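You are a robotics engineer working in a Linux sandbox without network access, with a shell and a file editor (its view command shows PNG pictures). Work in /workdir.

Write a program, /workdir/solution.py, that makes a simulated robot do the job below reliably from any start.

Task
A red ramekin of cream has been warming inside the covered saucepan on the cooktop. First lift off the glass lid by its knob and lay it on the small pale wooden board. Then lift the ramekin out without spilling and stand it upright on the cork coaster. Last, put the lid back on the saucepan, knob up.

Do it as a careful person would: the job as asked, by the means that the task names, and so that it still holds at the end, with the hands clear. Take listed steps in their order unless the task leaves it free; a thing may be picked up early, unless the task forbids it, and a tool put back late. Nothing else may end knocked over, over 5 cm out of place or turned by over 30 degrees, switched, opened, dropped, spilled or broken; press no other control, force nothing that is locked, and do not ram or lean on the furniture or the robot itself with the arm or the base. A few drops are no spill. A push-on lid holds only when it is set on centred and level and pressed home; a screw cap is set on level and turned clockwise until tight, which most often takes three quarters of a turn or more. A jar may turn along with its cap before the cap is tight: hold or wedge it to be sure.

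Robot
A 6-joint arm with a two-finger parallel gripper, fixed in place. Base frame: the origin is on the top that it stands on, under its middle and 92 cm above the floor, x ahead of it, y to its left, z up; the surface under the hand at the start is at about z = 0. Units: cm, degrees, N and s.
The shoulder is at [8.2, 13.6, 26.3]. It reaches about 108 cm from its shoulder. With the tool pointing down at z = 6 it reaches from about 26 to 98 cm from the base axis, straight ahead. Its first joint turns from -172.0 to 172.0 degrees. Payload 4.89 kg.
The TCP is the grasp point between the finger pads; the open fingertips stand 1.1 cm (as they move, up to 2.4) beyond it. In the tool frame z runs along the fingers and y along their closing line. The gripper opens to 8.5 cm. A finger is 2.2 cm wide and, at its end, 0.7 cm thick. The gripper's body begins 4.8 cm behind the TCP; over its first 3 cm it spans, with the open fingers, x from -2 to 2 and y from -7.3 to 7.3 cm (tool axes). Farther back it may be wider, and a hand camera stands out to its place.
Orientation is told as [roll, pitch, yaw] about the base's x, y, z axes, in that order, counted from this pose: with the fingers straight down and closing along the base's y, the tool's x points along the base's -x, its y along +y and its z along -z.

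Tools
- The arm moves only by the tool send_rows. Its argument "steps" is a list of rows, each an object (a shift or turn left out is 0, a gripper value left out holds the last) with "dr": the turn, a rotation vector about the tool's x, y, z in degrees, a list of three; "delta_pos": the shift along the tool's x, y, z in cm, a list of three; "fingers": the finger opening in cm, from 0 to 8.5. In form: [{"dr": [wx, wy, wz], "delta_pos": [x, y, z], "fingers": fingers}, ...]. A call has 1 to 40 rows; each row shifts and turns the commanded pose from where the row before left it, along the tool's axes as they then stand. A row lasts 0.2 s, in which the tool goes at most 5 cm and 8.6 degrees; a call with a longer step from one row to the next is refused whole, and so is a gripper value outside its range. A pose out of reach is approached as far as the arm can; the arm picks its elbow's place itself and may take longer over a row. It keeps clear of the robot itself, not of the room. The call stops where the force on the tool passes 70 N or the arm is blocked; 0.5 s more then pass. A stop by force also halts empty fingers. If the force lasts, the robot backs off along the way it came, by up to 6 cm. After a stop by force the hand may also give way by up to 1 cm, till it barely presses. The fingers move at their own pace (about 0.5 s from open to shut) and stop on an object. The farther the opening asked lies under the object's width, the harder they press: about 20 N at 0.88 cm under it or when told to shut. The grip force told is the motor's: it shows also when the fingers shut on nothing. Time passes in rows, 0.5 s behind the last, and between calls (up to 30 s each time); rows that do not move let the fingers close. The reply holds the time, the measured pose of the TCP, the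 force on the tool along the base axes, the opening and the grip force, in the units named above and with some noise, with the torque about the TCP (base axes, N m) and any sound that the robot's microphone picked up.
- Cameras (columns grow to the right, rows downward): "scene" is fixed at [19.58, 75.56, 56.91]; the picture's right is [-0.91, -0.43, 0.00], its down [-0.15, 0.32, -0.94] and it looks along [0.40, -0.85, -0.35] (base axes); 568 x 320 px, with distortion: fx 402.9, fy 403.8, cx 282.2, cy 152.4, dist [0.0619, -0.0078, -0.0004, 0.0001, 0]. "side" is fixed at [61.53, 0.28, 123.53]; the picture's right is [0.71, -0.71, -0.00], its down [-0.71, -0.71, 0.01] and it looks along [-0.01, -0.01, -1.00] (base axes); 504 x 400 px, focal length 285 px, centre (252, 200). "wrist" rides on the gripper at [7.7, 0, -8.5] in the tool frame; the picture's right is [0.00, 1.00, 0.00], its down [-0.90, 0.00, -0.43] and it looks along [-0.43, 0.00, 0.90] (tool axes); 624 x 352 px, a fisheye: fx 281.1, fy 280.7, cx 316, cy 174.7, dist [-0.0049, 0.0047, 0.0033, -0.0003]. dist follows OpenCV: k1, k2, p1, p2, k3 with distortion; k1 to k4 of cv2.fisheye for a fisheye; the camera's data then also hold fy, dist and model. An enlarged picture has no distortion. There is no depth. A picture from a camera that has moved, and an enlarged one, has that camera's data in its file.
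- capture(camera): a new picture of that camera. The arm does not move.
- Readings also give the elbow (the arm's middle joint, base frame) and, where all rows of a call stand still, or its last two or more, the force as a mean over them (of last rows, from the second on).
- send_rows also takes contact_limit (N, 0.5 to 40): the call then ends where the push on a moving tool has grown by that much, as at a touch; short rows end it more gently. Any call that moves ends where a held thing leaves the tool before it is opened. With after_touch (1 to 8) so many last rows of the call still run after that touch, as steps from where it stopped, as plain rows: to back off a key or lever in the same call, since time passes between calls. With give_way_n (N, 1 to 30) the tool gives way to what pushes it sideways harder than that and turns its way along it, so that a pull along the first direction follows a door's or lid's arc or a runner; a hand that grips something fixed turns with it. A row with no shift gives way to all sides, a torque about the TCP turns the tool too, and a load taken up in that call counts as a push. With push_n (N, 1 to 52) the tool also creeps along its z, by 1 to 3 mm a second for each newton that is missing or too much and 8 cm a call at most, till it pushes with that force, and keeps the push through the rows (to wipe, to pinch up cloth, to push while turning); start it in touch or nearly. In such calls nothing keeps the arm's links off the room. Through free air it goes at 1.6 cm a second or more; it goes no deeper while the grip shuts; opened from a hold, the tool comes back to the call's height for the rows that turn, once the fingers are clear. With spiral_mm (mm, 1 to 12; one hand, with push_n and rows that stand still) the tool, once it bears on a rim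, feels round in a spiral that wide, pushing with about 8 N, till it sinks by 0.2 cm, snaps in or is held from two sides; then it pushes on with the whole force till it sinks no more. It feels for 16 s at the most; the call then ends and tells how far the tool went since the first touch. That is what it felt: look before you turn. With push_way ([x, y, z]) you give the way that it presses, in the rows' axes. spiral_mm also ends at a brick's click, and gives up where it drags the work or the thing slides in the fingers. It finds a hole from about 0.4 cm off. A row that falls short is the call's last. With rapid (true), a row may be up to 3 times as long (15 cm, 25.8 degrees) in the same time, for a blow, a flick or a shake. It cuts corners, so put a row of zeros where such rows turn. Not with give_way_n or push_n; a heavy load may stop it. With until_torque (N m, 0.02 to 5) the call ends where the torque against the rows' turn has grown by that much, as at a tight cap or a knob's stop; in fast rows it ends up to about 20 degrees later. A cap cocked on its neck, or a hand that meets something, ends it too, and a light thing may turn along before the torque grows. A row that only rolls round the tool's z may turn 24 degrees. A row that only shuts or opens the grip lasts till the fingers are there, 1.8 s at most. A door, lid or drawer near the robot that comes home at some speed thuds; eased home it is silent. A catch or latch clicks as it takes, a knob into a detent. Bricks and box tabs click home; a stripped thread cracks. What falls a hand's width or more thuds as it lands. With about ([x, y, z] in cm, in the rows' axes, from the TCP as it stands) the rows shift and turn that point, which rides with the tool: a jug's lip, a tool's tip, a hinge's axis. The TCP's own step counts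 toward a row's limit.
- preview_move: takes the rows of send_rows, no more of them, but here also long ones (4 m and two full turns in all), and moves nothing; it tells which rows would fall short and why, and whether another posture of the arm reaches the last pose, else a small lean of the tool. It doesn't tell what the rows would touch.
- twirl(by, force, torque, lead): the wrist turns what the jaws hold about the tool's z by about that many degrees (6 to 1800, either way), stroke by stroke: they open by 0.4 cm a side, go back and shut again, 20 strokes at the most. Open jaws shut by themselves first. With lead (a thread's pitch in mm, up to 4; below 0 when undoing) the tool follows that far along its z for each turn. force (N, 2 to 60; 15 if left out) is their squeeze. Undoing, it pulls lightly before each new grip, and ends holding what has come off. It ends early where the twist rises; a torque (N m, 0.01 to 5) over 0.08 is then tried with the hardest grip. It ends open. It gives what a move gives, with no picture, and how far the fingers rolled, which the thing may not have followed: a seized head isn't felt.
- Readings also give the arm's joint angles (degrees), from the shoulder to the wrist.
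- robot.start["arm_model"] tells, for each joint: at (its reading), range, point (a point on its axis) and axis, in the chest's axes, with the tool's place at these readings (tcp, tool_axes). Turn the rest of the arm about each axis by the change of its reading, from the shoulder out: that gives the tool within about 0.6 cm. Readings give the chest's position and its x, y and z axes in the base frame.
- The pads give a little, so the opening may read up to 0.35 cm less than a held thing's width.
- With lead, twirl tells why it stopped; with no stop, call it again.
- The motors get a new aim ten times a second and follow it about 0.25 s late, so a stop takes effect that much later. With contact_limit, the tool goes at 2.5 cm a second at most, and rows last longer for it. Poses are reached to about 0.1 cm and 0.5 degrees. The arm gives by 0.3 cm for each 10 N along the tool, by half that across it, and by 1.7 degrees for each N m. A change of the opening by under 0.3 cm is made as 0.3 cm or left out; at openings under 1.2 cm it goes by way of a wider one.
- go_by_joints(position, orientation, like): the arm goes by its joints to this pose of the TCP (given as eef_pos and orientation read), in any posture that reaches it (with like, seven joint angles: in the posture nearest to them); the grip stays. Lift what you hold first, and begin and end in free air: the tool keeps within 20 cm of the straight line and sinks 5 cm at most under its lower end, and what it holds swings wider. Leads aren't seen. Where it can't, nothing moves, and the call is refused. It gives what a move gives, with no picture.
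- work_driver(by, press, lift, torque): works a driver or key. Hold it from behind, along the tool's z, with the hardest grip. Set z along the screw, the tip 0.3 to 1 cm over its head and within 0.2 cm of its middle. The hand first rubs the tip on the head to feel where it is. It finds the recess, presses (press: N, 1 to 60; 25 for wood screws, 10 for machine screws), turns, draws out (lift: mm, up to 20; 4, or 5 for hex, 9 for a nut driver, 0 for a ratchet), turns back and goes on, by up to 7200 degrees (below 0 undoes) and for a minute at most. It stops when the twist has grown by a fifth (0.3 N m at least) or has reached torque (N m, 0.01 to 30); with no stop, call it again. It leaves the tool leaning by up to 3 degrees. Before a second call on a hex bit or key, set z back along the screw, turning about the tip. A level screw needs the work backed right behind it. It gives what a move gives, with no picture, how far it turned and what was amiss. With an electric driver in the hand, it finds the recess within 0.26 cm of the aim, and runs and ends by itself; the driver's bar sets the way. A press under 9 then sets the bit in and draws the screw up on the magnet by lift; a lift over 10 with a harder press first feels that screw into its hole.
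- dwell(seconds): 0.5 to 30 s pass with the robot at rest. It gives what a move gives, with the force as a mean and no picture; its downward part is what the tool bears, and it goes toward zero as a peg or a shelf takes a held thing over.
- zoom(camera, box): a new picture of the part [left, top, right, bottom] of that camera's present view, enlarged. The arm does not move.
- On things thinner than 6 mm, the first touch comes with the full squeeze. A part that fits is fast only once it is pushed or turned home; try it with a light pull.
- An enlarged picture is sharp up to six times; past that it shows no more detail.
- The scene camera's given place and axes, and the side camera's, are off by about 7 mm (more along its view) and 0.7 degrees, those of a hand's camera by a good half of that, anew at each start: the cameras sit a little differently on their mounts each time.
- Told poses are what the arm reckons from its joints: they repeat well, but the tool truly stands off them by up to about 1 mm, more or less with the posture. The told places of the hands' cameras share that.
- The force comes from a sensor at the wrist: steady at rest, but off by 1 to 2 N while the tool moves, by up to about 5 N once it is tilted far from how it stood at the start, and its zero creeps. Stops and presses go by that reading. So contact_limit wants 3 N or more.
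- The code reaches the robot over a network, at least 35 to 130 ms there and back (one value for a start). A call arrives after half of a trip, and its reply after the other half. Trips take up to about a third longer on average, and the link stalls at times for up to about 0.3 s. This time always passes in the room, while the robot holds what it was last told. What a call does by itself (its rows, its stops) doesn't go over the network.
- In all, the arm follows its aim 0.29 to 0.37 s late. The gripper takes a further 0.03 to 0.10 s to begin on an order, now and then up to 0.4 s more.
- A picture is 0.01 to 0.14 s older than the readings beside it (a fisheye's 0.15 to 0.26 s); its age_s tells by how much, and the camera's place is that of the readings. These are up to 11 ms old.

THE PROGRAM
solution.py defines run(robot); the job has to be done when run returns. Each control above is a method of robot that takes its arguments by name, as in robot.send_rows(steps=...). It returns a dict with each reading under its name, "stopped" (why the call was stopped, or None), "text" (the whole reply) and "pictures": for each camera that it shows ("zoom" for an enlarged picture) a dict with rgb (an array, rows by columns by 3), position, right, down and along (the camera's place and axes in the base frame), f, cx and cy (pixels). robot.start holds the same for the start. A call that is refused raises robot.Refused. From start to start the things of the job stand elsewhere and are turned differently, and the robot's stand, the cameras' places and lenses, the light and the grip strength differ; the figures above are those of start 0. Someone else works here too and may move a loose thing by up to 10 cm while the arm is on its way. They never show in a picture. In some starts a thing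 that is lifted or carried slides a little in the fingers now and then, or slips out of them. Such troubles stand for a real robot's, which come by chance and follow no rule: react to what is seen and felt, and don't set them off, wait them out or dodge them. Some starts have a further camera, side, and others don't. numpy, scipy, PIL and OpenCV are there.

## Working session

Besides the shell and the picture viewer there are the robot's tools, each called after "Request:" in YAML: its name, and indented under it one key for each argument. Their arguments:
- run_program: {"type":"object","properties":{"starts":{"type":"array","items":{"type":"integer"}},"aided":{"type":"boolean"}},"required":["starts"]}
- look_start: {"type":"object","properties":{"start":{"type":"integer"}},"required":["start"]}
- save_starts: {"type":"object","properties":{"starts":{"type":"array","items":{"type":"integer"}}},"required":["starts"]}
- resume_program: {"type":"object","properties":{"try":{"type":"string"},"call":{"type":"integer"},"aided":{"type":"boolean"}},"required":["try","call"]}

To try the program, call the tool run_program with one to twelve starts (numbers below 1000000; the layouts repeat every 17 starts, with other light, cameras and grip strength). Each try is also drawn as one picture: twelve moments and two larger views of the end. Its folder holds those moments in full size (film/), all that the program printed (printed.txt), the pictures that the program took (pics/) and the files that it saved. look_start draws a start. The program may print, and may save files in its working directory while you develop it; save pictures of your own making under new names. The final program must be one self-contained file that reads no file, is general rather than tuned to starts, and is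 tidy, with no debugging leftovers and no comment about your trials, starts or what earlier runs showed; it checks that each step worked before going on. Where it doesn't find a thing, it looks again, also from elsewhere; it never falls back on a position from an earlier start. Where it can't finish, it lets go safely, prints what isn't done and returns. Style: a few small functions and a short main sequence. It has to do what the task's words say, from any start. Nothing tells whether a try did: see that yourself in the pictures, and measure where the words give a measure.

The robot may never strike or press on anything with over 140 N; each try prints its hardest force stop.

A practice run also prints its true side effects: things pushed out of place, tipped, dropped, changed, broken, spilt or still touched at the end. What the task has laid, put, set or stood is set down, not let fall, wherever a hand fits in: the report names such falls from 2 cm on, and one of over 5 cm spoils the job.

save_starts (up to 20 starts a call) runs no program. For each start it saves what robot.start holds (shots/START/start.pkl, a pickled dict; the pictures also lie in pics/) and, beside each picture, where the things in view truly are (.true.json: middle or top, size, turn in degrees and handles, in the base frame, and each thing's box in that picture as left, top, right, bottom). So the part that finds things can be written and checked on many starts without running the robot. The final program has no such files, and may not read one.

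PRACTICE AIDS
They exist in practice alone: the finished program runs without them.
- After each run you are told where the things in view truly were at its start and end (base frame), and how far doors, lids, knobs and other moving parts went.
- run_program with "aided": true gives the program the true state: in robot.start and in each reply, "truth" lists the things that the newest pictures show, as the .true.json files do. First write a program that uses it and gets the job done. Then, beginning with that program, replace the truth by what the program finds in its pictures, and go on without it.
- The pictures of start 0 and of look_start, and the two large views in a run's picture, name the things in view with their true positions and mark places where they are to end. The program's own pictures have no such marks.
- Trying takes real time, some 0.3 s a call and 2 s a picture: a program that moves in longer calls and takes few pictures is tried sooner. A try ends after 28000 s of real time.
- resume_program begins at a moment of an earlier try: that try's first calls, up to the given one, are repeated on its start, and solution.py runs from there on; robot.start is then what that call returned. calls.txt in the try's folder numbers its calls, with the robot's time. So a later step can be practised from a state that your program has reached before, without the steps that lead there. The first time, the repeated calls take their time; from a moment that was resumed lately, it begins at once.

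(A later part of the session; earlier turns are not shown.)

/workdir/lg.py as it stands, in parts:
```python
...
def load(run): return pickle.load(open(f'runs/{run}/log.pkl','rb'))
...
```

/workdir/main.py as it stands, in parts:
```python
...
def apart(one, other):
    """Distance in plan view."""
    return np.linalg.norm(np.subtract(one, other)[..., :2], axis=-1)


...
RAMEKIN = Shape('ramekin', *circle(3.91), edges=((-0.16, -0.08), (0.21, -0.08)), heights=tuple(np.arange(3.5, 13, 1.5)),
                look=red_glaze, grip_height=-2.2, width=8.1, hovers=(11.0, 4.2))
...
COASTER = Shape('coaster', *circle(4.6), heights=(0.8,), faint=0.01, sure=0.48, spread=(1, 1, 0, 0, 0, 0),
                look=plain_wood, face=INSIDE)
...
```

Request:
run_program:
  starts: [3517]
  aided: true

```text
start 3517: the program ran to its end; ended at 258 s after 107 calls; force stops 0; side effects: none; picture: runs/038_start3517/film.png
truly, at the start (base frame, cm): saucepan lid middle [91.0, 27.8, 17.7], turned -45.0 degrees; wooden trivet middle [57.3, 13.9, 1.5], turned -15.0 degrees; ramekin middle [91.0, 27.8, 8.8], turned -45.0 degrees; cork coaster middle [41.8, -22.0, 0.4], turned -134.0 degrees; saucepan middle [96.9, 21.9, 11.1], turned -45.0 degrees; air fryer temperature dial middle [51.6, -38.4, 27.9], turned to 0.0 degrees (shut 0.0, open 180.0); air fryer time dial middle [45.5, -44.5, 27.9], turned to 0.0 degrees (shut 0.0, open 180.0); microwave time dial middle [53.7, -18.5, 14.0], turned to 0.0 degrees (shut 0.0, open 240.0); air fryer middle [49.5, -42.4, 14.9], turned -135.0 degrees; microwave start button middle [52.7, -20.9, 6.0], slid to -0.0 (shut 0.0, open 0.3); air fryer basket middle [44.8, -37.7, 6.7], slid to 0.0 (shut 0.0, open 19.0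); microwave middle [78.4, -19.0, 13.0], turned -135.0 degrees; microwave door middle [70.9, -4.3, 13.7], turned to 0.0 degrees (shut 0.0, open 95.0); wine glass middle [38.5, -56.2, 13.1], turned -45.0 degrees
truly, at the end (base frame, cm): saucepan lid middle [91.1, 27.8, 17.7], turned -42.0 degrees; wooden trivet middle [57.3, 13.9, 1.5], turned -14.0 degrees; ramekin middle [41.7, -22.2, 2.9], turned -111.0 degrees; cork coaster middle [41.8, -22.0, 0.4], turned -134.0 degrees; saucepan middle [96.9, 21.9, 11.1], turned -45.0 degrees; microwave time dial middle [53.7, -18.5, 14.0], turned to 0.0 degrees (shut 0.0, open 240.0); microwave stop button middle [56.1, -17.5, 6.0], slid to -0.0 (shut 0.0, open 0.3); air fryer temperature dial middle [51.6, -38.4, 27.9], turned to 0.0 degrees (shut 0.0, open 180.0); microwave door middle [70.9, -4.3, 13.7], turned to 0.0 degrees (shut 0.0, open 95.0); microwave start button middle [52.7, -20.9, 6.0], slid to -0.0 (shut 0.0, open 0.3); air fryer time dial middle [45.5, -44.5, 27.9], turned to 0.0 degrees (shut 0.0, open 180.0); microwave middle [78.4, -19.0, 13.0], turned -135.0 degrees; air fryer middle [49.5, -42.4, 14.9], turned -135.0 degrees; air fryer basket middle [44.8, -37.7, 6.7], slid to 0.0 (shut 0.0, open 19.0)
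truly, parts that move: air fryer temperature dial turns from 0 (shut) to 180 (open) degrees: 0 at the start, 0 to 0 on the way, 0 at the end; air fryer time dial turns from 0 (shut) to 180 (open) degrees: 0 at the start, 0 to 0 on the way, 0 at the end; microwave time dial turns from 0 (shut) to 240 (open) degrees: 0 at the start, 0 to 0 on the way, 0 at the end; microwave start button slides from 0 (shut) to 3 (open) mm: -0 at the start, -0 to -0 on the way, -0 at the end; air fryer basket slides from 0 (shut) to 190 (open) mm: 0 at the start, 0 to 0 on the way, 0 at the end; microwave door turns from 0 (shut) to 95 (open) degrees: 0 at the start, 0 to 0 on the way, 0 at the end; microwave stop button slides from 0 (shut) to 3 (open) mm: -0 at the start, -0 to -0 on the way, -0 at the end; right cooktop dial turns from 0 (shut) to 150 (open) degrees: 0 at the start, 0 to 0 on the way, 0 at the end
Done: lay the lid on the board.
Done: stand the ramekin on the coaster.
Setback: the lid slipped out of the fingers.
Done: put the lid back on the saucepan.
```

```bash
cd /workdir && cut -c1-200 runs/038_start3517/dbg.txt | sed -n 28,130p
```

```text
mv t56 [88.3 26.9 35. ] ori [0.1, -5.9, 17.7] err [-0.04 -0.02 -0.01] F [-0.8, 0.5, -2.7] T  w 4.05 elb 25.6  
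mv t61 [54.  12.9 35. ] ori [0.2, -5.8, 15.5] err [ 0.03 -0.16 -0.12] F [0.8, 0.4, -2.3] T  w 4.05 elb 109.0  
  fit held lid reach 1.5 z 35 score 0.58 [54.15 12.77 30.46] tilt [-0.1 -0.8] intool [ 0.36 -0.05  4.41] ERR [ 0.05 -0.03  0.16] 0 0.5s
  fit  board reach 12 z 35 score 0.62 [57.45 13.85  2.3 ] tilt [0. 0.]  ERR [ 0.15 -0.05  0.  ] 0 0.2s
mv t69 [57.4 13.8 22. ] ori [0.5, -5.0, 15.0] err [ 0.04 -0.11  0.01] F [0.1, 0.1, -1.5] T [-0.02, 0.03, 0.01] w 4.05 elb 115.4  
  fit held lid reach 1.5 z 22 score 0.59 [57.48 13.77 17.57] tilt [ 0.1 -0. ] intool [ 0.36 -0.02  4.42] ERR [0.08 0.07 0.07] 1 0.4s
  mid board 1.2 0.39 [-0.8  0.2  0. ]
  mid board 12 0.39 [-0.8  0.2  0. ]
mv t75 [57.4 13.8 12.1] ori [0.5, -5.0, 15.0] err [-0.01  0.02  0.02] F [0.7, 0.5, -2.0] T [-0.07, 0.1, 0.01] w 4.05 elb 120.8  
mv t78 [57.4 13.8  7.1] ori [0.5, -5.0, 15.1] err [-0.03  0.02  1.66] F [0.1, 0.3, -1.4] T [-0.06, 0.0, 0.01] w 4.05 elb 121.8 stopped in row 14: the force on the tool changed by as much  
  fit held lid reach 1.5 z 9 score 0.62 [57.48 13.84  4.38] tilt [ 0.4 -0.6] intool [ 0.32 -0.07  4.4 ] ERR [ 0.08 -0.06  0.08] 0 0.4s
grip 8.5 8.52 0.1 [-0.2, 0.2, 1.0]
mv t83 [57.4 13.8 13.3] ori [0.5, -5.0, 15.0] err [-0.01 -0.02 -0.04] F [-0.3, 0.4, 0.1] T  w 8.52 elb 120.3  
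  fit  lid reach 2.5 z 13 score 0.78 [57.52 13.83  4.18] tilt [ 0.1 -1.2]  ERR [ 0.12 -0.07 -0.02] 0 0.5s
mv t86 [57.4 13.8 17.3] ori [0.5, -5.0, 15.0] err [-0.02  0.02  0.03] F [-0.7, 0.3, 0.4] T  w 8.52 elb 118.4  
mv t89 [57.4 13.8 35. ] ori [0.5, -5.0, 15.0] err [-0.02  0.01 -0.01] F [-0.5, 0.0, 0.4] T  w 8.52 elb 103.3  
mv t90 [54.1 12.9 35. ] ori [-0.1, 0.0, 15.0] err [ 0.07 -0.02 -0.03] F [-0.1, 0.3, 1.0] T  w 8.52 elb 104.1  
  fit  board reach 12 z 35 score 0.11 [61.39  3.21  2.3 ] tilt [0. 0.]  ERR [  4.09 -10.69   0.  ] 0 0.2s
>>> Done: lay the lid on the board.
mv t95 [85.9 26.1 35. ] ori [0.0, 0.4, 17.8] err [ 0.03 -0.01 -0.07] F [-0.3, 0.3, 1.7] T  w 8.52 elb 21.5  
  fit  ramekin reach 12 z 35 score 0.88 [91.23 27.82 10.79] tilt [ 0.2 -1.4]  ERR [ 0.23  0.02 -0.11] 0 0.6s
  fit  saucepan reach 12 z 35 score 0.88 [91.21 27.81 15.5 ] tilt [0. 0.]  ERR [0.21 0.02 0.  ] 0 0.1s
mv t104 [90.2 27.5 19.6] ori [0.1, 0.0, 18.1] err [ 0.05 -0.01  0.03] F [-0.4, 0.4, 1.1] T [-0.06, -0.05, 0.01] w 8.52 elb 26.5  
  fit  ramekin reach 2.5 z 20 score 0.83 [91.06 27.81 10.96] tilt [0.1 0.6]  ERR [0.06 0.01 0.06] 0 0.4s
mv t109 [91.2 27.9 13. ] ori [-0.1, -0.4, 18.2] err [ 0.05  0.   -0.07] F [-0.6, 1.0, 0.7] T [-0.13, -0.08, 0.0] w 8.52 elb 28.1  
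  fit  ramekin reach 2.5 z 13 score 0.84 [91.   27.81 11.  ] tilt [ 0.1 -0.3]  ERR [0.   0.01 0.1 ] 0 0.3s
mv t110 [91.2 27.9 13. ] ori [0.1, 0.0, 18.2] err [-0.02  0.04  0.  ] F [0.3, 0.6, 0.3] T [-0.07, 0.04, 0.0] w 8.52 elb 27.3  
mv t114 [91.2 27.9  8.8] ori [0.1, 0.1, 18.1] err [-0.02 -0.04  0.01] F [-0.3, 0.1, 1.8] T [-0.01, -0.04, 0.01] w 8.52 elb 30.0  
grip 6.8 8.13 26.2 [-0.4, -0.1, 2.9]
mv t118 [91.2 27.8 12.8] ori [0.1, 0.1, 18.1] err [-0.01  0.04 -0.06] F [-1.0, 0.1, -1.3] T  w 8.13 elb 27.6  
  fit held ramekin reach 1.5 z 13 score 0.66 [91.02 27.79 14.92] tilt [-0.1 -0.7] intool [ 0.17 -0.03 -2.14] ERR [ 0.02 -0.01  0.12] 0 0.4s
mv t121 [90.6 27.7 16.8] ori [0.1, 0.1, 18.2] err [ 0.04  0.   -0.05] F [0.1, 0.1, -1.5] T  w 8.13 elb 27.0  
mv t124 [85.9 26.1 35. ] ori [0.1, 0.1, 18.1] err [-0.02 -0.    0.04] F [-0.6, 0.0, -1.3] T  w 8.13 elb 22.9  
mv t131 [ 43.2 -23.6  35. ] ori [0.4, 0.7, -46.9] err [ 0.05 -0.09  0.05] F [-0.4, 0.5, -0.9] T  w 8.07 elb 111.2  
  fit held ramekin reach 1.5 z 35 score 0.70 [ 43.27 -23.78  36.94] tilt [-0.3  0.9] intool [-0.03 -0.01 -1.89] ERR [ 0.17 -0.18 -0.06] 1 0.5s
  fit  coaster reach 12 z 35 score 0.72 [ 41.69 -22.15   0.8 ] tilt [0. 0.]  ERR [-0.11 -0.15  0.  ] 0 0.1s
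mv t139 [ 41.7 -22.1  22. ] ori [1.4, 0.2, -51.3] err [ 0.02  0.1  -0.03] F [-0.1, 0.2, 0.1] T [-0.03, -0.02, 0.0] w 8.07 elb 128.4  
  fit held ramekin reach 1.5 z 22 score 0.71 [ 41.5  -21.81  23.93] tilt [-0.4 -0.6] intool [ 0.28 -0.03 -1.96] ERR [-0.   -0.01  0.03] 0 0.5s
  mid coaster 1.2 0.56 [0. 0. 0.]
  mid coaster 12 0.56 [0. 0. 0.]
mv t147 [ 41.9 -22.3   6.5] ori [0.8, 0.9, -52.2] err [-0.11  0.03 -0.01] F [-0.1, 1.3, -0.5] T [-0.17, -0.01, 0.0] w 8.07 elb 136.2  
mv t151 [ 41.9 -22.3   1.5] ori [0.8, 0.9, -52.2] err [-0.02 -0.03  1.59] F [0.4, 0.6, -0.1] T [-0.08, 0.05, 0.01] w 8.07 elb 136.6 stopped in row 14: the force on the tool changed by as much  
  fit held ramekin reach 1.5 z 3 score 0.69 [ 41.87 -22.42   4.99] tilt [-0.   0.4] intool [-0.03 -0.03 -1.87] ERR [ 0.17 -0.22 -0.11] 0 0.5s
grip 8.5 8.52 0.0 [0.4, 0.9, 1.3]
mv t155 [ 41.9 -22.4   7.6] ori [0.8, 0.9, -52.1] err [-0.03 -0.01  0.01] F [0.1, -0.2, 0.1] T  w 8.52 elb 135.9  
  fit  ramekin reach 2.5 z 8 score 0.83 [ 41.67 -22.18   5.02] tilt [ 0.2 -0.3]  ERR [-0.03  0.02  0.02] 0 0.4s
mv t158 [ 41.8 -22.4  11.6] ori [0.8, 0.9, -52.1] err [ 0.02 -0.05  0.02] F [-0.4, 0.2, 0.7] T  w 8.52 elb 134.3  
mv t161 [ 41.9 -22.4  35. ] ori [0.8, 0.9, -52.1] err [-0.06 -0.04 -0.04] F [-0.8, 0.1, 0.3] T  w 8.52 elb 113.6  
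mv t163 [ 39.5 -19.4  35. ] ori [0.1, 0.2, -52.2] err [-0.03 -0.06  0.  ] F [0.1, 0.5, 1.7] T  w 8.52 elb 117.9  
  fit  coaster reach 12 z 35 score 0.28 [ 43.47 -10.94   0.8 ] tilt [0. 0.]  ERR [ 1.67 11.06  0.  ] 0 0.1s
>>> Done: stand the ramekin on the coaster.
mv t168 [54.1 12.9 35. ] ori [-0.1, 0.0, 15.4] err [-0.08  0.1   0.07] F [0.1, -0.2, -0.1] T  w 8.52 elb 104.1  
  fit  lid reach 12 z 35 score 0.89 [57.72 13.85  4.09] tilt [ 0.4 -0.5]  ERR [ 0.32 -0.05 -0.11] 0 1.0s
mv t180 [57.7 13.8 12.1] ori [0.0, -6.0, 14.9] err [-0.01 -0.01  0.  ] F [0.0, 0.1, 1.3] T [-0.01, 0.03, 0.01] w 8.52 elb 121.2  
  fit  lid reach 2.5 z 12 score 0.83 [57.53 13.85  4.22] tilt [-0.1 -0.5]  ERR [ 0.13 -0.05  0.02] 0 0.5s
mv t182 [57.5 13.9 12.3] ori [0.0, -6.0, 14.9] err [ 0.06  0.05 -0.05] F [0.1, 0.2, 1.6] T [-0.02, 0.04, 0.0] w 8.52 elb 121.3  
mv t185 [57.5 13.9  8.8] ori [0.0, -6.0, 14.9] err [ 0.01 -0.01  0.06] F [-0.8, 0.4, 1.6] T [-0.04, -0.09, 0.01] w 8.52 elb 122.4  
grip 2.8 4.05 26.2 [-0.3, -0.2, 1.3]
mv t189 [57.5 13.9 12.8] ori [0.0, -6.0, 14.9] err [ 0.01 -0.02 -0.05] F [0.0, 0.6, -2.9] T  w 4.05 elb 121.2  
  fit held lid reach 1.5 z 13 score 0.65 [57.51 13.82  8.31] tilt [ 0.1 -0.9] intool [ 0.46 -0.02  4.45] ERR [0.11 0.02 0.11] 0 0.6s
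mv t192 [57.5 13.8 16.8] ori [0.0, -6.0, 14.9] err [-0.03  0.    0.04] F [-0.5, -0.6, -3.1] T  w 4.05 elb 119.4  
grip 8.5 8.52 0.0 [-0.3, 0.7, 0.2]
mv t196 [57.5 13.8 35. ] ori [0.0, -6.0, 14.9] err [-0.07  0.01 -2.43] F [-0.3, 0.7, 0.2] T  w 8.52 elb 106.8  
>>> Setback: the lid slipped out of the fingers.
mv t198 [54.  12.9 35. ] ori [0.2, -0.1, 14.9] err [-0.01  0.01  0.03] F [0.7, -0.2, 0.4] T  w 8.52 elb 104.3  
  fit  lid reach 12 z 35 score 0.89 [57.99 13.44  4.11] tilt [ 0.3 -0.4]  ERR [ 0.29  0.04 -0.09] 0 0.9s
mv t210 [58.  13.4 12.2] ori [-0.2, -6.0, 14.9] err [-0.05 -0.11 -0.04] F [0.2, 0.4, 1.3] T [-0.05, 0.05, 0.0] w 8.52 elb 121.0  
  fit  lid reach 2.5 z 12 score 0.83 [57.83 13.45  4.25] tilt [-0.1 -0.6]  ERR [0.13 0.05 0.05] 0 0.5s
mv t212 [57.8 13.5 12.3] ori [-0.2, -6.0, 14.4] err [ 0.03  0.02 -0.07] F [0.4, 0.4, 1.0] T [-0.05, 0.07, 0.0] w 8.52 elb 121.0  
mv t215 [57.8 13.5  8.8] ori [-0.2, -6.0, 14.4] err [-0.04  0.    0.03] F [0.4, -0.1, 1.5] T [0.01, 0.08, 0.02] w 8.52 elb 122.2  
grip 2.8 4.08 25.6 [0.2, -0.2, 1.4]
mv t219 [57.7 13.5 12.8] ori [-0.2, -6.0, 14.4] err [ 0.04  0.   -0.01] F [-0.5, 0.7, -3.2] T  w 4.08 elb 120.9  
  fit held lid reach 1.5 z 13 score 0.63 [57.82 13.44  8.03] tilt [ 0.6 -0.5] intool [ 0.47 -0.01  4.78] ERR [ 0.12 -0.06  0.03] 1 0.6s
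mv t222 [57.8 13.5 16.8] ori [-0.2, -6.0, 14.4] err [ 0.01 -0.01  0.01] F [-0.1, -0.3, -2.6] T  w 4.08 elb 119.1  
mv t225 [57.8 13.4 35. ] ori [-0.2, -6.0, 14.4] err [-0.02 -0.03 -0.02] F [0.1, -0.1, -2.4] T  w 4.08 elb 103.8  
mv t229 [87.9 26.7 35. ] ori [-0.4, -5.2, 18.3] err [ 0.09  0.04 -0.05] F [-0.4, -0.3, -2.0] T  w 4.05 elb 25.8  
  fit held lid reach 1.5 z 35 score 0.63 [87.89 26.92 29.85] tilt [2.7 1.1] intool [0.5  0.22 5.07] ERR [0.09 0.12 0.05] 3 0.6s
  fit  saucepan reach 12 z 35 score 0.74 [91.18 27.81 15.5 ] tilt [0. 0.]  ERR [0.17 0.02 0.  ] 0 0.1s
mv t234 [90.6 27.7 27.1] ori [-3.6, -5.5, 18.0] err [ 0.04 -0.02  0.  ] F [0.6, -0.1, -2.0] T [0.03, 0.1, -0.01] w 4.05 elb 26.9  
  fit held lid reach 1.5 z 27 score 0.70 [90.73 27.56 21.98] tilt [-0.3 -0.2] intool [0.49 0.17 5.1 ] ERR [ 0.13 -0.04  0.08] 0 0.6s
  mid saucepan 1.2 0.45 [-0.2 -0.2  0. ]
  mid saucepan 12 0.45 [-0.2 -0.2  0. ]
mv t237 [91.1 27.9 24.6] ori [-2.9, -5.3, 18.4] err [-0.06 -0.03  0.02] F [0.6, 0.2, -1.8] T [-0.01, 0.1, 0.01] w 4.05 elb 28.0  
mv t241 [91.1 27.9 19.6] ori [-3.3, -5.4, 18.4] err [ 0.02 -0.06  1.59] F [0.7, -0.3, -1.3] T [0.07, 0.12, -0.04] w 4.05 elb 32.6 stopped in row 15: the force on the tool changed by as much  
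  fit held lid reach 1.5 z 21 score 0.66 [91.2 27.8 16.1] tilt [ 0.1 -0.3] intool [0.47 0.21 5.08] ERR [ 0.1 -0.   0.1] 0 0.6s
grip 8.5 8.52 0.0 [0.5, -0.2, 0.2]
mv t245 [91.1 27.9 25.7] ori [-3.3, -5.5, 18.4] err [-0.04  0.01 -0.05] F [0.1, 0.8, 0.8] T  w 8.52 elb 26.9  
  fit  lid reach 2.5 z 26 score 0.85 [91.15 27.75 16.04] tilt [ 0.2 -1. ]  ERR [ 0.05 -0.05  0.04] 0 0.6s
mv t248 [89.9 27.5 29.7] ori [-3.3, -5.5, 18.4] err [ 0.1  -0.02  0.03] F [0.2, -0.1, 0.6] T  w 8.52 elb 25.8  
mv t250 [88.2 26.9 35. ] ori [-3.3, -5.5, 18.4] err [ 0.03 -0.03  0.08] F [0.3, 0.4, -0.1] T  w 8.52 elb 25.0  
mv t252 [86.  26.1 35. ] ori [0.2, 0.2, 18.3] err [-0.04  0.09  0.02] F [0.7, 0.2, 0.5] T  w 8.52 elb 22.2  
  fit  saucepan reach 12 z 35 score 0.33 [85.73 23.76 15.5 ] tilt [0. 0.]  ERR [-5.28 -4.03  0.  ] 0 0.1s
>>> Done: put the lid back on the saucepan.
mv t258 [46.6 -7.4 35. ] ori [0.0, 0.0, -10.3] err [ 0.05 -0.06 -0.03] F [1.1, 0.1, 0.9] T  w 8.52 elb 115.2  
```

```bash
cd /workdir && cat > dev9.py <<'EOF'

_app = appliances
def appliances(view, around, cork):
    p = _app(view, around, cork); return p[(p[:, 1] > -27) & (p[:, 0] > 46)]
_ry = roomy_yaw; _n = []
def roomy_yaw(hand, point):
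    if hand.load and hand.load.thing is RAMEKIN and apart(point, hand.seen[COASTER].centre) < 3:
        _n.append(len(hand.obstacles))
        if _n[-1] == _n[0]: return 23
    return _ry(hand, point)
EOF
cat main.py dev.py dev9.py > solution.py
```

```text
(no output)
```

Request:
run_program:
  starts: [3517]
  aided: true

```text
start 3517: the program ran to its end; ended at 498 s after 186 calls; force stops 0; side effects: none; picture: runs/039_start3517/film.png
truly, at the start (base frame, cm): saucepan lid middle [91.0, 27.8, 17.7], turned -45.0 degrees; wooden trivet middle [57.3, 13.9, 1.5], turned -15.0 degrees; ramekin middle [91.0, 27.8, 8.8], turned -45.0 degrees; cork coaster middle [41.8, -22.0, 0.4], turned -134.0 degrees; saucepan middle [96.9, 21.9, 11.1], turned -45.0 degrees; air fryer temperature dial middle [51.6, -38.4, 27.9], turned to 0.0 degrees (shut 0.0, open 180.0); air fryer time dial middle [45.5, -44.5, 27.9], turned to 0.0 degrees (shut 0.0, open 180.0); microwave time dial middle [53.7, -18.5, 14.0], turned to 0.0 degrees (shut 0.0, open 240.0); air fryer middle [49.5, -42.4, 14.9], turned -135.0 degrees; microwave start button middle [52.7, -20.9, 6.0], slid to -0.0 (shut 0.0, open 0.3); air fryer basket middle [44.8, -37.7, 6.7], slid to 0.0 (shut 0.0, open 19.0); microwave middle [78.4, -19.0, 13.0], turned -135.0 degrees; microwave door middle [70.9, -4.3, 13.7], turned to 0.0 degrees (shut 0.0, open 95.0); wine glass middle [38.5, -56.2, 13.1], turned -45.0 degrees
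truly, at the end (base frame, cm): saucepan lid middle [91.1, 27.8, 17.8], turned -45.0 degrees; wooden trivet middle [57.3, 13.9, 1.5], turned -15.0 degrees; ramekin middle [41.8, -22.1, 2.9], turned -29.0 degrees; cork coaster middle [41.8, -22.0, 0.4], turned -134.0 degrees; saucepan middle [96.9, 21.9, 11.1], turned -45.0 degrees; microwave time dial middle [53.7, -18.5, 14.0], turned to 0.0 degrees (shut 0.0, open 240.0); microwave stop button middle [56.1, -17.5, 6.0], slid to -0.0 (shut 0.0, open 0.3); air fryer temperature dial middle [51.6, -38.4, 27.9], turned to 0.0 degrees (shut 0.0, open 180.0); microwave door middle [70.9, -4.3, 13.7], turned to 0.0 degrees (shut 0.0, open 95.0); microwave start button middle [52.7, -20.9, 6.0], slid to -0.0 (shut 0.0, open 0.3); air fryer time dial middle [45.5, -44.5, 27.9], turned to 0.0 degrees (shut 0.0, open 180.0); microwave middle [78.4, -19.0, 13.0], turned -135.0 degrees; air fryer middle [49.5, -42.4, 14.9], turned -135.0 degrees; air fryer basket middle [44.8, -37.7, 6.7], slid to 0.0 (shut 0.0, open 19.0)
truly, parts that move: air fryer temperature dial turns from 0 (shut) to 180 (open) degrees: 0 at the start, 0 to 0 on the way, 0 at the end; air fryer time dial turns from 0 (shut) to 180 (open) degrees: 0 at the start, 0 to 0 on the way, 0 at the end; microwave time dial turns from 0 (shut) to 240 (open) degrees: 0 at the start, 0 to 0 on the way, 0 at the end; microwave start button slides from 0 (shut) to 3 (open) mm: -0 at the start, -0 to -0 on the way, -0 at the end; air fryer basket slides from 0 (shut) to 190 (open) mm: 0 at the start, 0 to 0 on the way, 0 at the end; microwave door turns from 0 (shut) to 95 (open) degrees: 0 at the start, 0 to 0 on the way, 0 at the end; microwave stop button slides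 from 0 (shut) to 3 (open) mm: -0 at the start, -0 to -0 on the way, -0 at the end; right cooktop dial turns from 0 (shut) to 150 (open) degrees: 0 at the start, 0 to 0 on the way, 0 at the end
Done: lay the lid on the board.
Setback: the ramekin did not come to rest at the right height.
Setback: the ramekin did not come to rest at the right height.
Setback: the ramekin slid in the fingers.
Setback: the ramekin slid in the fingers.
Done: stand the ramekin on the coaster.
Done: put the lid back on the saucepan.
```

```bash
cd /workdir && cut -c1-200 runs/039_start3517/dbg.txt | grep -v "  fit\|  mid" | sed -n 30,100p
```

```text
mv t109 [91.2 27.8 13. ] ori [-0.2, -0.1, 17.8] err [0.02 0.02 0.01] F [-0.7, 0.3, 1.0] T [-0.05, -0.1, 0.0] w 8.52 elb 27.6  
mv t111 [91.2 27.8 13. ] ori [0.3, 0.0, 18.1] err [-0.06  0.02 -0.03] F [0.5, 0.0, 1.6] T [0.02, 0.06, 0.02] w 8.52 elb 27.8  
mv t115 [91.2 27.8  8.8] ori [0.3, 0.0, 18.2] err [ 0.02  0.02 -0.03] F [-1.0, 0.8, 0.9] T [-0.1, -0.15, 0.01] w 8.52 elb 30.1  
grip 6.8 8.13 25.6 [-0.5, -0.1, 2.0]
mv t118 [91.2 27.8 12.8] ori [0.3, 0.0, 18.2] err [ 0.01  0.   -0.03] F [0.0, 1.1, -1.3] T  w 8.13 elb 27.5  
mv t121 [90.7 27.7 16.7] ori [0.3, 0.0, 18.1] err [ 0.02 -0.02 -0.03] F [-0.4, -0.2, -1.2] T  w 8.19 elb 27.0  
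mv t124 [85.9 26.1 35. ] ori [0.3, 0.0, 18.2] err [-0.01 -0.05 -0.01] F [0.1, -0.2, -1.1] T  w 8.19 elb 22.9  
mv t132 [ 43.6 -21.3  35. ] ori [0.3, 0.4, 22.8] err [-0.02  0.07  0.06] F [0.1, 1.2, -1.1] T  w 8.19 elb 112.5  
mv t139 [ 42.2 -21.9  22. ] ori [0.5, -0.1, 23.1] err [ 0.04  0.01 -0.05] F [-0.3, 1.2, -0.6] T [-0.17, -0.04, 0.01] w 8.19 elb 127.4  
mv t146 [ 42.2 -21.9   9.5] ori [-0.2, 0.1, 23.0] err [-0.02  0.09  0.11] F [-2.2, 3.4, 0.8] T [-0.29, -0.15, -0.02] w 8.19 elb 135.7  
mv t147 [ 42.2 -21.9   4.5] ori [0.2, 0.1, 23.0] err [-0.03  0.12  4.98] F [-2.0, 2.3, -1.5] T [-0.13, -0.03, -0.08] w 8.19 elb 135.5 stopped in row 3: the force on the tool changed by as much a 
>>> Setback: the ramekin did not come to rest at the right height.
mv t150 [ 42.2 -21.8  13.4] ori [0.1, 0.2, 23.1] err [ 0.1  -0.15  0.09] F [-0.7, -0.4, -2.0] T  w 8.19 elb 133.5  
mv t153 [ 42.3 -22.   35. ] ori [0.2, 0.2, 23.1] err [ 0.01 -0.05 -0.02] F [-0.1, 1.1, -1.0] T  w 8.13 elb 113.7  
mv t161 [85.9 26.1 35. ] ori [0.5, 0.4, 18.1] err [ 0.07 -0.1  -0.01] F [-0.4, 0.7, 0.1] T  w 8.13 elb 21.5  
mv t163 [90.3 27.6 18.8] ori [0.3, 0.1, 18.1] err [ 0.08 -0.01 -0.02] F [-0.3, 0.8, -0.2] T  w 8.07 elb 26.2  
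mv t168 [91.2 27.8 11.3] ori [0.2, 0.0, 18.1] err [0.02 0.04 0.67] F [-0.7, 0.5, 1.4] T [-0.05, -0.14, 0.01] w 8.07 elb 28.0 stopped in row 22: the force on the tool changed by as much  
grip 8.5 8.52 0.1 [-0.4, 0.5, 1.2]
mv t172 [90.8 27.7 15.9] ori [0.2, 0.0, 18.1] err [-0.04  0.01 -0.05] F [-0.1, 0.3, 0.3] T  w 8.52 elb 27.5  
mv t175 [85.9 26.2 35. ] ori [0.2, 0.0, 18.1] err [-0.07 -0.06 -0.02] F [0.7, 0.2, 0.1] T  w 8.52 elb 23.2  
mv t183 [ 39.1 -20.2  35. ] ori [0.2, 0.3, -31.1] err [ 0.04 -0.01 -0.27] F [0.2, -0.1, -0.3] T  w 8.52 elb 118.2  
mv t191 [85.9 26.1 35. ] ori [-0.3, 0.0, 18.0] err [ 0.14 -0.16  0.05] F [0.5, -0.9, 0.3] T  w 8.52 elb 22.2  
mv t200 [90.2 27.5 19.5] ori [0.1, -0.2, 17.9] err [0.05 0.02 0.06] F [0.5, 0.4, 1.0] T [-0.05, 0.06, 0.01] w 8.52 elb 27.1  
mv t204 [91.2 27.8 13. ] ori [0.1, -0.2, 17.9] err [-0.   -0.06 -0.05] F [0.1, -0.3, 0.7] T [0.07, 0.01, 0.0] w 8.52 elb 28.3  
mv t206 [91.2 27.8 13. ] ori [-0.1, 0.5, 17.9] err [ 0.03  0.02 -0.02] F [0.5, -0.6, 1.0] T [0.11, 0.07, -0.01] w 8.52 elb 26.1  
mv t210 [91.2 27.8  8.8] ori [-0.1, 0.4, 17.9] err [ 0.03  0.03 -0.03] F [0.5, 0.1, 1.2] T [0.0, 0.07, 0.01] w 8.52 elb 28.8  
grip 6.8 8.01 25.9 [0.5, 0.5, 2.2]
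mv t213 [91.2 27.9 12.8] ori [-0.1, 0.5, 18.4] err [-0.02  0.01 -0.02] F [0.4, 0.9, -1.7] T  w 8.01 elb 26.3  
mv t216 [90.4 27.6 16.8] ori [-0.1, 0.4, 18.4] err [-0.02 -0.09  0.01] F [0.6, 0.9, -1.4] T  w 8.01 elb 27.5  
mv t219 [85.8 26.  35. ] ori [-0.1, 0.5, 18.4] err [-0.05  0.02 -0.02] F [0.2, 0.2, -1.2] T  w 7.92 elb 22.7  
mv t226 [ 43.6 -21.3  35. ] ori [-2.1, 0.3, 22.8] err [-0.18  0.12 -0.28] F [-0.1, 0.0, -1.1] T  w 7.92 elb 114.6  
mv t234 [ 40.5 -22.6  22. ] ori [-4.0, -4.9, 23.3] err [ 0.03  0.05 -0.04] F [0.4, -0.1, -0.7] T [0.04, 0.09, 0.0] w 7.92 elb 133.6  
mv t241 [ 41.1 -22.3   8.8] ori [-5.8, -11.5, 24.1] err [0.   0.03 0.08] F [-0.1, -0.6, -0.1] T [0.1, 0.04, 0.02] w 7.92 elb 144.7  
mv t246 [ 41.1 -22.3   3.8] ori [-5.8, -11.5, 24.1] err [ 0.06  0.02 -0.02] F [0.9, -0.2, -0.9] T [0.05, 0.15, 0.0] w 7.92 elb 145.3  
>>> Setback: the ramekin did not come to rest at the right height.
mv t249 [ 41.2 -22.3   7.8] ori [-5.8, -11.5, 24.1] err [-0.06  0.02 -0.01] F [0.2, 0.0, -1.2] T  w 7.92 elb 144.9  
mv t253 [ 41.1 -22.2  35. ] ori [-5.8, -11.6, 24.1] err [-0.07  0.04 -0.03] F [0.6, -0.3, 0.1] T  w 7.92 elb 122.5  
mv t261 [92.1 28.2 35. ] ori [-5.0, -14.6, 19.3] err [ 0.02  0.03 -0.07] F [-0.4, -0.3, -0.6] T  w 7.83 elb 27.3  
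mv t264 [90.1 27.5 18.8] ori [0.2, 0.2, 18.7] err [-0.03  0.06 -0.01] F [0.0, 0.2, -0.2] T  w 7.83 elb 27.4  
mv t270 [91.2 27.9 11.3] ori [0.2, 0.2, 18.7] err [ 0.1  -0.1   0.04] F [0.1, 1.0, -0.8] T [-0.13, 0.02, 0.01] w 7.83 elb 27.7  
mv t273 [91.2 27.9  7.8] ori [0.2, 0.3, 18.7] err [-0.03  0.04  0.4 ] F [1.3, 0.3, 0.9] T [-0.02, 0.18, 0.01] w 7.83 elb 29.5 stopped in row 14: the force on the tool changed by as much  
   !! ramekin [90.9, 27.8, 9.1] -> [90.9, 27.8, 8.8] -33.0 0
grip 8.5 8.52 0.0 [0.9, -0.1, 0.4]
mv t277 [91.2 27.9 12.2] ori [0.2, 0.3, 18.7] err [-0.    0.01 -0.03] F [0.3, -0.3, -0.5] T  w 8.52 elb 27.2  
mv t280 [85.8 26.2 35. ] ori [0.2, 0.3, 18.7] err [0.02 0.01 0.04] F [-0.6, -0.4, 0.6] T  w 8.52 elb 22.2  
mv t288 [ 39.1 -20.2  35. ] ori [0.2, -0.3, -31.8] err [-0.17  0.25 -0.04] F [0.1, -0.1, 0.8] T  w 8.52 elb 118.5  
mv t296 [85.9 26.1 35. ] ori [0.1, 0.4, 18.0] err [-0.08  0.08 -0.29] F [-0.1, -0.3, 0.3] T  w 8.52 elb 22.6  
mv t305 [90.2 27.5 19.5] ori [-0.2, 0.0, 18.0] err [0.05 0.04 0.06] F [0.1, -0.3, 1.0] T [0.06, 0.02, 0.01] w 8.52 elb 26.6  
mv t309 [91.2 27.9 13. ] ori [0.1, -0.1, 18.4] err [ 0.04  0.   -0.03] F [-0.3, -0.4, 0.4] T [0.06, -0.02, 0.0] w 8.52 elb 27.5  
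mv t311 [91.2 27.9 12.9] ori [0.1, -0.1, 18.4] err [-0.07 -0.01 -0.05] F [0.1, -0.6, 1.3] T [0.09, 0.03, 0.01] w 8.52 elb 28.0  
mv t315 [91.2 27.9  8.7] ori [0.2, -0.1, 17.9] err [-0.02 -0.01  0.  ] F [-0.1, 0.1, 0.5] T [0.0, -0.01, 0.01] w 8.52 elb 30.3  
grip 6.8 7.92 25.9 [-0.5, 0.7, 2.2]
mv t318 [91.2 27.9 12.8] ori [0.2, -0.1, 17.9] err [ 0.04  0.01 -0.02] F [1.0, 0.3, -1.3] T  w 8.01 elb 27.6  
mv t321 [91.2 27.9  8.8] ori [0.2, -0.1, 17.9] err [0.04 0.02 3.12] F [-0.1, 0.0, -0.4] T [0.01, -0.01, 0.02] w 8.01 elb 28.3 stopped in row 7: the force on the tool changed by as much a 
grip 8.5 8.52 0.1 [0.0, 0.1, 1.3]
>>> Setback: the ramekin slid in the fingers.
mv t324 [90.8 27.8 15.9] ori [0.2, 0.0, 17.9] err [ 0.04 -0.    0.  ] F [0.3, -0.5, 0.2] T  w 8.52 elb 27.1  
mv t327 [85.9 26.1 35. ] ori [0.2, 0.0, 17.9] err [-0.02  0.02 -0.01] F [0.5, -0.1, -0.2] T  w 8.52 elb 23.1  
mv t329 [85.9 26.2 35. ] ori [0.2, 0.0, 18.4] err [-0.02  0.   -0.02] F [0.8, -0.2, 0.1] T  w 8.52 elb 23.1  
mv t338 [90.2 27.5 19.5] ori [-0.3, 0.2, 17.9] err [ 0.08 -0.11  0.03] F [0.1, 0.7, 1.2] T [-0.1, 0.04, 0.0] w 8.52 elb 26.2  
mv t343 [91.1 27.9 12.9] ori [0.2, 0.0, 18.4] err [-0.03 -0.02  0.07] F [-0.2, 0.0, 1.0] T [0.01, -0.02, 0.01] w 8.52 elb 27.9  
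mv t345 [91.2 27.8 13. ] ori [-0.1, -0.5, 17.9] err [ 0.07 -0.01 -0.02] F [0.1, 0.5, 1.1] T [-0.05, 0.02, 0.01] w 8.52 elb 28.7  
mv t348 [91.2 27.8  8.8] ori [-0.1, -0.5, 17.9] err [-0.01  0.02 -0.06] F [0.8, 0.4, 0.8] T [-0.03, 0.14, 0.0] w 8.52 elb 31.5  
grip 6.8 7.92 25.8 [-0.1, 0.3, 1.6]
mv t352 [91.1 27.9 12.8] ori [-0.1, -0.5, 17.9] err [-0.01 -0.01  0.02] F [0.5, 0.5, -1.2] T  w 7.95 elb 29.2  
mv t354 [91.1 27.9  8.8] ori [-0.1, -0.4, 17.9] err [-0.04 -0.02  3.04] F [0.2, 0.6, -0.4] T [-0.08, 0.03, 0.0] w 7.95 elb 29.9 stopped in row 7: the force on the tool changed by as much a 
grip 8.5 8.52 0.0 [0.4, 0.5, 1.3]
>>> Setback: the ramekin slid in the fingers.
mv t358 [91.  27.8 15.8] ori [-0.1, -0.5, 17.9] err [ 0.08  0.03 -0.02] F [0.3, 0.6, 0.1] T  w 8.52 elb 26.5  
mv t361 [86.1 26.2 35. ] ori [-0.1, -0.5, 17.9] err [0.07 0.04 0.01] F [0.2, 0.2, 0.8] T  w 8.52 elb 22.5  
mv t362 [85.9 26.1 35. ] ori [-0.3, 0.2, 17.9] err [-0.04  0.04  0.  ] F [0.7, -0.8, 0.7] T  w 8.52 elb 22.1  
```

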